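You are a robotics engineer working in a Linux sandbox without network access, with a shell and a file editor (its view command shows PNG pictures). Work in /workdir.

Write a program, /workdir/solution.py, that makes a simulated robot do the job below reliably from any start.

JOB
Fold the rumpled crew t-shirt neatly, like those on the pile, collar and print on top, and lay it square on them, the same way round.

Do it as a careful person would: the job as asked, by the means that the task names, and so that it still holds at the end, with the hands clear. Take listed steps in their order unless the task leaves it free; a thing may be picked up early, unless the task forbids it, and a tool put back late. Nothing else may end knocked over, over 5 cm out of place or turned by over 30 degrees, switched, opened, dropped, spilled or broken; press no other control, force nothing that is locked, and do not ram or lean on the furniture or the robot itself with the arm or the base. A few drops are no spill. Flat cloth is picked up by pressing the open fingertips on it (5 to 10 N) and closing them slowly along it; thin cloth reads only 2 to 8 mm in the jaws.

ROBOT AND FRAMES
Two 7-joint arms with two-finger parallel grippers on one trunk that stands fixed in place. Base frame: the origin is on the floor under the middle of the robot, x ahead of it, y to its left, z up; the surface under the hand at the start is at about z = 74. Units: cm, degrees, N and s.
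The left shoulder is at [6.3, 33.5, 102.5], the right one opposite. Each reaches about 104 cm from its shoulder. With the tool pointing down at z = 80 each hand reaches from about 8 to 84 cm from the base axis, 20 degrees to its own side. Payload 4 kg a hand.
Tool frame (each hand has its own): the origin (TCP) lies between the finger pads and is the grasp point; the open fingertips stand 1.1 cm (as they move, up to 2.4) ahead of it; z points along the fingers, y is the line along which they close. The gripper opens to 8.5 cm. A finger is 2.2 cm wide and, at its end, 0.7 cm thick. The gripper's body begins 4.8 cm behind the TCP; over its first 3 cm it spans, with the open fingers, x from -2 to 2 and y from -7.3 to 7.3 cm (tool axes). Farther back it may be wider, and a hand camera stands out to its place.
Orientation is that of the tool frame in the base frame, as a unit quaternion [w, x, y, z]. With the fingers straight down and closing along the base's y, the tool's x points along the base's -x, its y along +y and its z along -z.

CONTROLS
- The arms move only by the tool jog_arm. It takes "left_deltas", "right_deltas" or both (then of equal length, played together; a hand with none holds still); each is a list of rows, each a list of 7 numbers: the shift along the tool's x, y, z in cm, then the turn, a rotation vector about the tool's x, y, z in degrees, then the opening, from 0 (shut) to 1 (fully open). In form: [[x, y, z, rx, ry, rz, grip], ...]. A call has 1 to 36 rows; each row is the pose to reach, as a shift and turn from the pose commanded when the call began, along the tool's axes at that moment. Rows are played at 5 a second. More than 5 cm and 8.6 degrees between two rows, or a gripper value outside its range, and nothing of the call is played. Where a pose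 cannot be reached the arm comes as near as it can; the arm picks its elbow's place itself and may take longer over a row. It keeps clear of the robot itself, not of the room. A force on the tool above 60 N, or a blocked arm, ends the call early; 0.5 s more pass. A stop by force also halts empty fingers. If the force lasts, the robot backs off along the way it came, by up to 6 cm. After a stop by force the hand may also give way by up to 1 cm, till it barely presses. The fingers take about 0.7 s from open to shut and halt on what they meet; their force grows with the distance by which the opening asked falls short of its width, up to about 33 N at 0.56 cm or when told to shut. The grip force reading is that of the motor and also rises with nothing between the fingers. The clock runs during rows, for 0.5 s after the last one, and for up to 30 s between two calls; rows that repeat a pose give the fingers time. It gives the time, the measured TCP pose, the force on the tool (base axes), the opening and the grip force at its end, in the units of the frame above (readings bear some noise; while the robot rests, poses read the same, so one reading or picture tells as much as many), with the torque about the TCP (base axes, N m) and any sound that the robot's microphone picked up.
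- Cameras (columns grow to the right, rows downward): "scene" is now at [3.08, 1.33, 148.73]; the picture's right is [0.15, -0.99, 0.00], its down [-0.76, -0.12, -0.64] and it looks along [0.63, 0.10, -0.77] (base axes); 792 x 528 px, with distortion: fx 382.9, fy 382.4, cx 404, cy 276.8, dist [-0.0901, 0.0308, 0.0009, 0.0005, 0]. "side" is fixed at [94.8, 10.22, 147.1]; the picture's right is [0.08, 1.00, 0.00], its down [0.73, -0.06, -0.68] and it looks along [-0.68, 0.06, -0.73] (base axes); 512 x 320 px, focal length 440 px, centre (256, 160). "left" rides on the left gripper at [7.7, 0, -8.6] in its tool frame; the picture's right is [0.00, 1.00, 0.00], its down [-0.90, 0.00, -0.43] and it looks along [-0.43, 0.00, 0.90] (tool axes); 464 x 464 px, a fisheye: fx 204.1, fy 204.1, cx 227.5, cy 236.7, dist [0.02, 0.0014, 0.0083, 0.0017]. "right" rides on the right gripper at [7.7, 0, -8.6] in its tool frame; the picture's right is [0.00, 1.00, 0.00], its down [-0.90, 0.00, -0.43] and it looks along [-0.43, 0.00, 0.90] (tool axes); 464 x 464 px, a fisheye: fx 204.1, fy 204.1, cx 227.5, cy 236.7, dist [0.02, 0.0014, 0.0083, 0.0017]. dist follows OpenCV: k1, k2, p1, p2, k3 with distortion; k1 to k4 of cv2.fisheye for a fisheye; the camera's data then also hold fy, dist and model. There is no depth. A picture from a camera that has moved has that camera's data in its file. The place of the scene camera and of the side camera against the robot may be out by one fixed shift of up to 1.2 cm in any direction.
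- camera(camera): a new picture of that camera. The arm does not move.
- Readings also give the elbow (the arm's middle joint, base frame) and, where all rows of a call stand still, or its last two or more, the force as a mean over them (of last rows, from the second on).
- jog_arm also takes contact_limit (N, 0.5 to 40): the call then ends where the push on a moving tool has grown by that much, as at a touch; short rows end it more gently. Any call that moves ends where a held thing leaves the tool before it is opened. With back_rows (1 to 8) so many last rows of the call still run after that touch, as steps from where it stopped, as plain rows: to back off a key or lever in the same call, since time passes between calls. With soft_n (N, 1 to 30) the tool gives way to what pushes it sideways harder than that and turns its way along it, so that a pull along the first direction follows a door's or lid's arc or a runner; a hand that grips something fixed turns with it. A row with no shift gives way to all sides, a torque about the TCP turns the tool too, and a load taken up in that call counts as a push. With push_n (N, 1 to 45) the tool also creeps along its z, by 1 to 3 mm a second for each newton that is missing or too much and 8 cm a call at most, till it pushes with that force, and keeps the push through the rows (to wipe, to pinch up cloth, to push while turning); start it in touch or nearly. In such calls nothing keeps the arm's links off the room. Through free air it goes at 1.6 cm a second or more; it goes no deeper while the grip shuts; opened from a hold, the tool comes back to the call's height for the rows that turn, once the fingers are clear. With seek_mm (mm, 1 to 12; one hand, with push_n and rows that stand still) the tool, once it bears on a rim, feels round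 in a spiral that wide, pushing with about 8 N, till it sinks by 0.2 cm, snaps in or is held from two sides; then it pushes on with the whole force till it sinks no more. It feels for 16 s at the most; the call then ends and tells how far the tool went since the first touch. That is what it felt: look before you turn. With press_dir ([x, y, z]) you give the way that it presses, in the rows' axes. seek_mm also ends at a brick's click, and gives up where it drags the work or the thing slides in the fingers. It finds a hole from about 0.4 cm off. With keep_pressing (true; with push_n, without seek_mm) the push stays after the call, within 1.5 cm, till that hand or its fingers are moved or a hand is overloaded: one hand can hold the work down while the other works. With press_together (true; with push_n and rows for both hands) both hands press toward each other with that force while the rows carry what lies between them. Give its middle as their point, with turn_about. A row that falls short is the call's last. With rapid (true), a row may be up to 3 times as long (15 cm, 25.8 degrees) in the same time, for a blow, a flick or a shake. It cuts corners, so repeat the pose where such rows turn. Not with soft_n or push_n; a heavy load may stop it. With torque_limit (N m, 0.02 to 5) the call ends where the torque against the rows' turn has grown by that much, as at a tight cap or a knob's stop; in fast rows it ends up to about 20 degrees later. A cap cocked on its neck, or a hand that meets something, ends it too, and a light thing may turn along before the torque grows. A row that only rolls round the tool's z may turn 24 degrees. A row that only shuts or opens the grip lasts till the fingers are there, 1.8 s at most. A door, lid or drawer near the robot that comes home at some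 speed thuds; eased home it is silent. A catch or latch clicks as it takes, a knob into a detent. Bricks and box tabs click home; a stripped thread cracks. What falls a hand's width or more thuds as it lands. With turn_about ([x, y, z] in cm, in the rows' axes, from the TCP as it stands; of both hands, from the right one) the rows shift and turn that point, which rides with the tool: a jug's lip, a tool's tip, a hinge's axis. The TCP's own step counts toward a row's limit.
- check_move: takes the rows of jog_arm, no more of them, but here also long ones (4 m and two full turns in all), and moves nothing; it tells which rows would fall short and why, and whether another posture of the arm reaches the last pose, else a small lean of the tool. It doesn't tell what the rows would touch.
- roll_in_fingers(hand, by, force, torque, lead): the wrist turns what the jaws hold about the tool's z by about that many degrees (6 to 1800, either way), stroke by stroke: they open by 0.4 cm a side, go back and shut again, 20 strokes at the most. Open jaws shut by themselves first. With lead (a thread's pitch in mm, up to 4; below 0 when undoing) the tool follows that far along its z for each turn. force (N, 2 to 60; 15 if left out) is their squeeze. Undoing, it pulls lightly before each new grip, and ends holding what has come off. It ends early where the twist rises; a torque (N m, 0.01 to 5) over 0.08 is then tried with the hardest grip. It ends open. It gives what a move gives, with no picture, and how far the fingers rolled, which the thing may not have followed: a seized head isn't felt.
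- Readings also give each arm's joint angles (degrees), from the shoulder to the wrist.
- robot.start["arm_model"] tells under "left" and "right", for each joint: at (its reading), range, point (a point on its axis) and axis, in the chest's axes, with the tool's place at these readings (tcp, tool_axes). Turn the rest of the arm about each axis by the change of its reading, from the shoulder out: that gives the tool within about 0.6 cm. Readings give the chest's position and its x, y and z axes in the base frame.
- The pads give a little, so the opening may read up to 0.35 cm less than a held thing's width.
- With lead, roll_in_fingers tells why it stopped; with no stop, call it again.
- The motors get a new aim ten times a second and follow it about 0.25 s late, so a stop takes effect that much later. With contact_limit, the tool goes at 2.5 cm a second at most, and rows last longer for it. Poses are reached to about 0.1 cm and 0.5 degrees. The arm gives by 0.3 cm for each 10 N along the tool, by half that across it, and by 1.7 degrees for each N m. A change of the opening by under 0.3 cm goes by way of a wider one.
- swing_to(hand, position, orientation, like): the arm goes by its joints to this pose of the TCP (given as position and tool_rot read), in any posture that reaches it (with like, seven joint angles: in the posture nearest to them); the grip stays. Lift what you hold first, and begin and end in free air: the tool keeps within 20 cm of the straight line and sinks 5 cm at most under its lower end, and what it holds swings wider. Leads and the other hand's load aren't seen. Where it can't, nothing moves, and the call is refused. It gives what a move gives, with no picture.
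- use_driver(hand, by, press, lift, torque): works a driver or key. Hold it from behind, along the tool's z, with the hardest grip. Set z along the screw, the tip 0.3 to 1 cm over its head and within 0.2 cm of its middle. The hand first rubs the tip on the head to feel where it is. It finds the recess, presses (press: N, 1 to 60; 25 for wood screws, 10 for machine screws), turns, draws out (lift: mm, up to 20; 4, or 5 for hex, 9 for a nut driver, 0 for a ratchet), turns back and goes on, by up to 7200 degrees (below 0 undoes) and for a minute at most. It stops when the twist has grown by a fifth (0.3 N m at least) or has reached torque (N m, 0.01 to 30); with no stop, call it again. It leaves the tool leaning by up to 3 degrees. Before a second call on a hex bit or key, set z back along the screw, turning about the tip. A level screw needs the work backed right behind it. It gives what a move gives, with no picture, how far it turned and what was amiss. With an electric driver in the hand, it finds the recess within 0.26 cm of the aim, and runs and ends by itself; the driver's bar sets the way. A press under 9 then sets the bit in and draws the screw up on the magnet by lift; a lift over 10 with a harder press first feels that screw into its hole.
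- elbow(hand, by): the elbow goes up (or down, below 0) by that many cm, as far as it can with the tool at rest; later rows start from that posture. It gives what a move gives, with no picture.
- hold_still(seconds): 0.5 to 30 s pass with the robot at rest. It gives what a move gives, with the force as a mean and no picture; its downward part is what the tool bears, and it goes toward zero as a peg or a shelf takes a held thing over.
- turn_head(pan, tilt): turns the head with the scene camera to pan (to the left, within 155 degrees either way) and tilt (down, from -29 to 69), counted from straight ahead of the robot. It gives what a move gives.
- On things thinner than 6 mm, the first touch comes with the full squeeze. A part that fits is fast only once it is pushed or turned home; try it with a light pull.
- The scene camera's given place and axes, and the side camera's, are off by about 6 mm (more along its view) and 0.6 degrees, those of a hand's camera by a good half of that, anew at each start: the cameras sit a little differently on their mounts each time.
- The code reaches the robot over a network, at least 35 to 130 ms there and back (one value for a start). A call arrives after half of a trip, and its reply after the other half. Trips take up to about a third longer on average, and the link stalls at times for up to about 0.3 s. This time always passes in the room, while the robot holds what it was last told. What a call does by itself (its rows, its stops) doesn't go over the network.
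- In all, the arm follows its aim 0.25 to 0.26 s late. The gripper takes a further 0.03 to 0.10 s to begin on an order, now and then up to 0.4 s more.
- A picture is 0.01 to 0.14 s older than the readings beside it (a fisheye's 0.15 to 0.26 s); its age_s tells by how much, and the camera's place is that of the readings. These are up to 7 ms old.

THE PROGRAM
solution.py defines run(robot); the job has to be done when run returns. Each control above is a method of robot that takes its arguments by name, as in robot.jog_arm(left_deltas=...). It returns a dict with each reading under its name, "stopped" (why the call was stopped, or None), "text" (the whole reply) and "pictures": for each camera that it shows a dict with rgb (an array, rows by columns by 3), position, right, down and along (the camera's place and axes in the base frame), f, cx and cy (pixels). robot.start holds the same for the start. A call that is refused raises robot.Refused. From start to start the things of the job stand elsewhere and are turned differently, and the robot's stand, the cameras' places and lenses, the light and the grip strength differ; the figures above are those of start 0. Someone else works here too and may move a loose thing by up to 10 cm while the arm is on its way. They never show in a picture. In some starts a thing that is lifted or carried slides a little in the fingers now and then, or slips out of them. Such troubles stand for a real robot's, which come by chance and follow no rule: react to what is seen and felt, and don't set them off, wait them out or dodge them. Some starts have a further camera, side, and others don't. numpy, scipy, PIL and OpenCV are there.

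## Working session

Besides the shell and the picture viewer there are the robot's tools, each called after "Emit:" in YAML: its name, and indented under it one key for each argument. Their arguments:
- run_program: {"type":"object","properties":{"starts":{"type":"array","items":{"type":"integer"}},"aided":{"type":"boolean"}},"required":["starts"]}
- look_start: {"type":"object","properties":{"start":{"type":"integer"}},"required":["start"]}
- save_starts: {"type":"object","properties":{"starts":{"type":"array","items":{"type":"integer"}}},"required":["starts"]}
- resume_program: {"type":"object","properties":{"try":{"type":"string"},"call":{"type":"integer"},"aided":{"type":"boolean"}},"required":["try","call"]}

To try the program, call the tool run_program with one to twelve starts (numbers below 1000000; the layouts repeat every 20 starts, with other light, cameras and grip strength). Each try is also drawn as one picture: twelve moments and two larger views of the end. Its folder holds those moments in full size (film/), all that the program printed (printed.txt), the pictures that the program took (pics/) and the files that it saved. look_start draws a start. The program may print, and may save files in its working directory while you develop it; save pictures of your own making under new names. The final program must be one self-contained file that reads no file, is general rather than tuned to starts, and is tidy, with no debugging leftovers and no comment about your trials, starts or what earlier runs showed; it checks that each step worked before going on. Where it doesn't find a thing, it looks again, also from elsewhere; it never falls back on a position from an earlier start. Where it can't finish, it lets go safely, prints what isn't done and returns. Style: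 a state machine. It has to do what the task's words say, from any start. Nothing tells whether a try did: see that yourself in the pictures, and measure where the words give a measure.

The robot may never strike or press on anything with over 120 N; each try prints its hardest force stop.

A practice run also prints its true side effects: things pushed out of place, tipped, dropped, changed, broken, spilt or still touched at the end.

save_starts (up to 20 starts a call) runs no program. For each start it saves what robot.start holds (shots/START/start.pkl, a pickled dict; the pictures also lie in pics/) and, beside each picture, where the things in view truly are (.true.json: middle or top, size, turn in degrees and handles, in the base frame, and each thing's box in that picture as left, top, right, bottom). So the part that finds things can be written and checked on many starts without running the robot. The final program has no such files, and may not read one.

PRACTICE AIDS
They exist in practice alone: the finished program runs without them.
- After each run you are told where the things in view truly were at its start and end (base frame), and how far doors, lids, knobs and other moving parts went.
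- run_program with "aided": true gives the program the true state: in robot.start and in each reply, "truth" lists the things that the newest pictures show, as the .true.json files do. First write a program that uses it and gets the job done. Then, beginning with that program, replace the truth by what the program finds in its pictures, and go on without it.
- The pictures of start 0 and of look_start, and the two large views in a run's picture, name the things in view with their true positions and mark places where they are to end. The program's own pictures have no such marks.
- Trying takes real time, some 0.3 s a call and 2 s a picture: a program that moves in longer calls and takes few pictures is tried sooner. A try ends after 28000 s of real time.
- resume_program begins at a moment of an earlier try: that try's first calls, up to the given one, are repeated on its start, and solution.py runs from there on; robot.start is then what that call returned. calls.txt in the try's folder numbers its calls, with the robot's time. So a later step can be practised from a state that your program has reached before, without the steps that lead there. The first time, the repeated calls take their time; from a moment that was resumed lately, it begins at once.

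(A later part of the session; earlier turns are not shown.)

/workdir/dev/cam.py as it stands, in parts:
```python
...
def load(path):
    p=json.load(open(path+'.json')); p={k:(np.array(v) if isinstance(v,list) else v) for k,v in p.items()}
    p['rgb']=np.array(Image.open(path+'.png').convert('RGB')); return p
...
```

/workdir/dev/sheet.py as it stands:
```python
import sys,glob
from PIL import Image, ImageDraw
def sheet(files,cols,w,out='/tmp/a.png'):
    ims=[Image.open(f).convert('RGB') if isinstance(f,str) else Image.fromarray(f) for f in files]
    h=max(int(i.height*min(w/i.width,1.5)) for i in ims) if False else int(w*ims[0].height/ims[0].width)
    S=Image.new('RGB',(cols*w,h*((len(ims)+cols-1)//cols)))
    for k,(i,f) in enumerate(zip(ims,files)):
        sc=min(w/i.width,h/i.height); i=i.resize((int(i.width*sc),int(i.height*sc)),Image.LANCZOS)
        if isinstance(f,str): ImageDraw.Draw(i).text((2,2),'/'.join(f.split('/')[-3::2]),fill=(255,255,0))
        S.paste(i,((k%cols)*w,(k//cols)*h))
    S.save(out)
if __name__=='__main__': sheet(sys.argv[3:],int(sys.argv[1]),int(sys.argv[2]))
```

View /tmp/a.png

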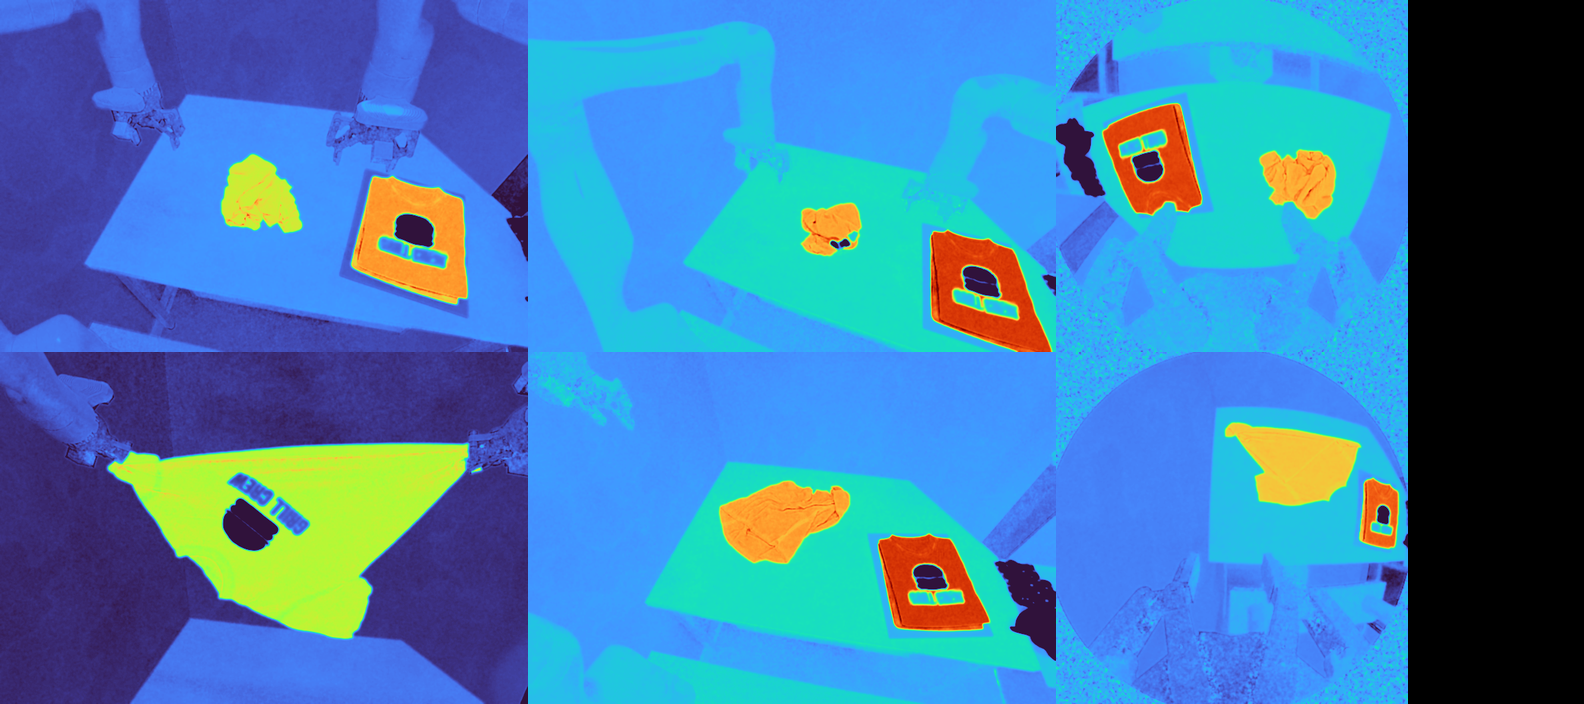

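```bash
cd /workdir/dev; cat > p1_eyes.py <<'EOF'
import cv2
import numpy as np
from scipy import ndimage, optimize
from scipy.spatial.transform import Rotation

HANDS = ("left", "right")
SIDE = {"left": 1, "right": -1}
OTHER = {"left": "right", "right": "left"}
TABLE_Z = 74.0

# ---------------------------------------------------------------- charts: the table seen from above

CELL = 0.25
ORIGIN = np.array([10.0, -70.0])
GRID = ORIGIN + CELL * np.stack(np.mgrid[:420, :540], -1)


def unit(v):
    return np.asarray(v, float) / (np.linalg.norm(v) + 1e-9)


def heading(v):
    return float(np.degrees(np.arctan2(v[1], v[0])))


def toward(angle):
    return np.array([np.cos(np.radians(angle)), np.sin(np.radians(angle))])


def sample(chart, points):
    cells = np.moveaxis((np.asarray(points) - ORIGIN) / CELL, -1, 0)
    return ndimage.map_coordinates(chart, cells, order=1, mode="nearest")


def depth_inside(mask):
    """Distance to the outline in cm: above 0 inside the mask, below 0 outside."""
    inside, outside = ndimage.distance_transform_edt(mask), ndimage.distance_transform_edt(~mask)
    return ndimage.gaussian_filter(np.where(mask, inside - 0.5, 0.5 - outside), 1.0) * CELL


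def area(mask):
    return float(mask.sum()) * CELL ** 2


def blobs(mask, least):
    """The connected parts of a chart that cover at least so many square cm, largest first."""
    labels, count = ndimage.label(mask)
    sizes = np.bincount(labels.ravel(), minlength=count + 1)
    return [labels == i for i in np.argsort(-sizes) if i and sizes[i] * CELL ** 2 >= least]


def outline(mask):
    rings = cv2.findContours(mask.astype(np.uint8), cv2.RETR_EXTERNAL, cv2.CHAIN_APPROX_NONE)[0]
    return ORIGIN + CELL * max(rings, key=len)[:, 0, ::-1]


class Frame:
    """Axes on a shirt: v runs from the collar to the hem, u to the left of v."""

    def __init__(self, origin, angle):
        self.origin, self.angle = np.array(origin, float), float(angle)
        self.v, self.u = toward(angle), toward(angle + 90)

    def world(self, uv):
        return self.origin + np.asarray(uv, float) @ np.array([self.u, self.v])

    def local(self, points):
        return (np.asarray(points, float) - self.origin) @ np.array([self.u, self.v]).T


class View:
    """One picture, sorted by colour into blue cloth, orange print and bare surface."""

    def __init__(self, picture, cast):
        self.cam = picture
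        rgb = cv2.GaussianBlur(picture["rgb"].astype(np.float32), (0, 0), 0.7) + 6
        self.blue = np.log(rgb[..., 2] / rgb[..., 0]) - cast
        self.light = rgb.mean(-1)

    @staticmethod
    def cast_of(picture):
        """The camera's colour cast, from the brightest part of a picture of the table."""
        rgb = picture["rgb"].reshape(-1, 3).astype(float) + 6
        rgb = rgb[rgb.sum(1) >= np.percentile(rgb.sum(1), 80)]
        return float(np.median(np.log(rgb[:, 2] / rgb[:, 0])))

    def project(self, points):
        cam = self.cam
        offset = np.asarray(points, float) - cam["position"]
        x, y, z = (offset @ np.asarray(cam[axis]) for axis in ("right", "down", "along"))
        k = cam.get("dist", np.zeros(5))
        if cam.get("model") == "fisheye":
            radius = np.hypot(x, y) + 1e-9
            angle = np.arctan2(radius, z)
            bent = angle * np.polyval([k[3], k[2], k[1], k[0], 1], angle ** 2)
            a, b = x / radius * bent, y / radius * bent
            seen = bent * cam["f"] < 0.47 * self.light.shape[0]
        else:
            x, y = x / np.maximum(z, 1), y / np.maximum(z, 1)
            r2 = x * x + y * y
            gain = np.polyval([k[4], k[1], k[0], 1], r2)
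            a = x * gain + 2 * k[2] * x * y + k[3] * (r2 + 2 * x * x)
            b = y * gain + 2 * k[3] * x * y + k[2] * (r2 + 2 * y * y)
            seen = (z > 1) & (r2 < 3)
        col, row = a * cam["f"] + cam["cx"], b * cam.get("fy", cam["f"]) + cam["cy"]
        seen &= (col > 0) & (row > 0) & (col < self.light.shape[1] - 1) & (row < self.light.shape[0] - 1)
        return col.astype(np.float32), row.astype(np.float32), seen

    def classes(self, points):
        """Masks of cloth (print included), orange print and bare surface at a grid of points in space."""
        col, row, seen = self.project(points)
        blue, light = (cv2.remap(image, col, row, cv2.INTER_LINEAR) for image in (self.blue, self.light))
        cloth = ndimage.binary_opening(seen & (blue > 0.27) & (light > 14))
        orange = ndimage.binary_opening(seen & (blue < -0.55) & (light > 40), iterations=2)
        bare = seen & (np.abs(blue) < 0.25)
        bare &= light > 0.5 * np.percentile(light[bare], 90) if bare.any() else False
        near_cloth = ndimage.binary_dilation(cloth, iterations=12)
        cloth = ndimage.binary_fill_holes(cloth | ndimage.binary_dilation(orange, iterations=2) & near_cloth
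                                          & (GRID[..., 1] > -57))
        return cloth, orange & cloth, bare & ~cloth

    def chart(self, z=TABLE_Z + 0.3):
        return self.classes(np.dstack([GRID, np.full(GRID.shape[:2], z)]))


# ---------------------------------------------------------------- finding the collar

NECK_HALF, NECK_DIP, SHOULDER_SLOPE = 7.0, 1.8, 0.48


def collar_line(u):
    """The shirt's upper outline: the dip of the neck between two sloping shoulders."""
    u = np.abs(u)
    return np.where(u < NECK_HALF, NECK_DIP * (1 - (u / NECK_HALF) ** 2), (u - NECK_HALF) * SHOULDER_SLOPE)


def find_collar(mask, reach=15.0):
    """The frame at the neck that fits the outline best, and its misfit in cm."""
    depth = depth_inside(mask)
    u = np.linspace(-reach, reach, int(2 * reach) + 1)
    edge = np.c_[u, collar_line(u)]
    weight = np.where(np.abs(u) <= NECK_HALF + 1, 1.0, 0.5)
    chest = np.array([[a, b] for a in (-10, 0, 10) for b in (8, 14)], float)

    def misfit(pose):
        frame = Frame(pose[:2], pose[2])
        return np.r_[weight * sample(depth, frame.world(edge)),
                     np.minimum(sample(depth, frame.world(chest)) - 2, 0)]

    ring = outline(mask)[::3]
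    guesses = []
    for a, b, point in zip(np.roll(ring, 9, 0), np.roll(ring, -9, 0), ring):
        angle = heading(b - a) + 90
        guesses.append(np.r_[point - NECK_DIP * toward(angle), angle])
    guesses.sort(key=lambda pose: np.sum(misfit(pose) ** 2))
    best = min((optimize.least_squares(misfit, pose, x_scale=[1, 1, 5], diff_step=1e-3, max_nfev=20)
                for pose in guesses[:12]), key=lambda fit: fit.cost)
    return Frame(best.x[:2], best.x[2]), float(np.sqrt(2 * best.cost / np.sum(weight ** 2)))
EOF
cat > t4.py <<'EOF'
exec(open('p1_eyes.py').read())
from cam import load
from sheet import sheet
import time
def show(m,pts=(),base=None):
    im=np.dstack([m*120]*3).astype('u1') if base is None else base.copy()
    for P,c in pts:
        for p in np.atleast_2d(P):
            i,j=((p-ORIGIN)/CELL).round().astype(int); cv2.circle(im,(int(j),int(i)),2,c,-1)
    return im[::-1,::-1].copy()
if __name__=='__main__':
  o=[]
  for r,f,c in [(3,'033','scene'),(3,'034','left'),(0,'033','scene'),(0,'034','left'),(3,'000','scene'),(3,'017','scene')]:
    d=f'../runs/004_start{r}/pics/'
    t=time.time()
    v=View(load(d+f+'_'+c),View.cast_of(load(d+'000_'+c))); cl,org,bare=v.chart()
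    m=[b for b in blobs(cl,100) if GRID[b][:,1].mean()>-25][0]
    F,e=find_collar(m); print(F.origin,F.angle,e,area(m),time.time()-t)
    u=np.linspace(-20,20,21)
    o.append(show(m,[(F.world(np.c_[u,collar_line(u)]),(255,0,0))],np.dstack([org*255,bare*90,cl*200]).astype('u1')))
  sheet(o,3,540)
EOF
python3 t4.py
```

```text
[62.43042165 -4.42820789] 36.252856551023115 0.19737288899051475 2041.625 0.29992055892944336
[63.48651752 -4.9154262 ] 36.19827416321568 0.1703213920130648 2041.0625 0.2399592399597168
[85.33908526 39.02270182] 224.62121123304706 0.6213405175776786 1654.9375 0.24051618576049805
[85.11016081 38.63450466] 221.32053734596582 0.6301400144225184 1590.375 0.187882661819458
[60.87152487 26.11593745] -84.91811902116426 0.6598153798329058 525.375 0.22588682174682617
[49.30951782 -4.12322683] 15.727231169006162 0.37423630443637457 2422.0 0.2761533260345459
```

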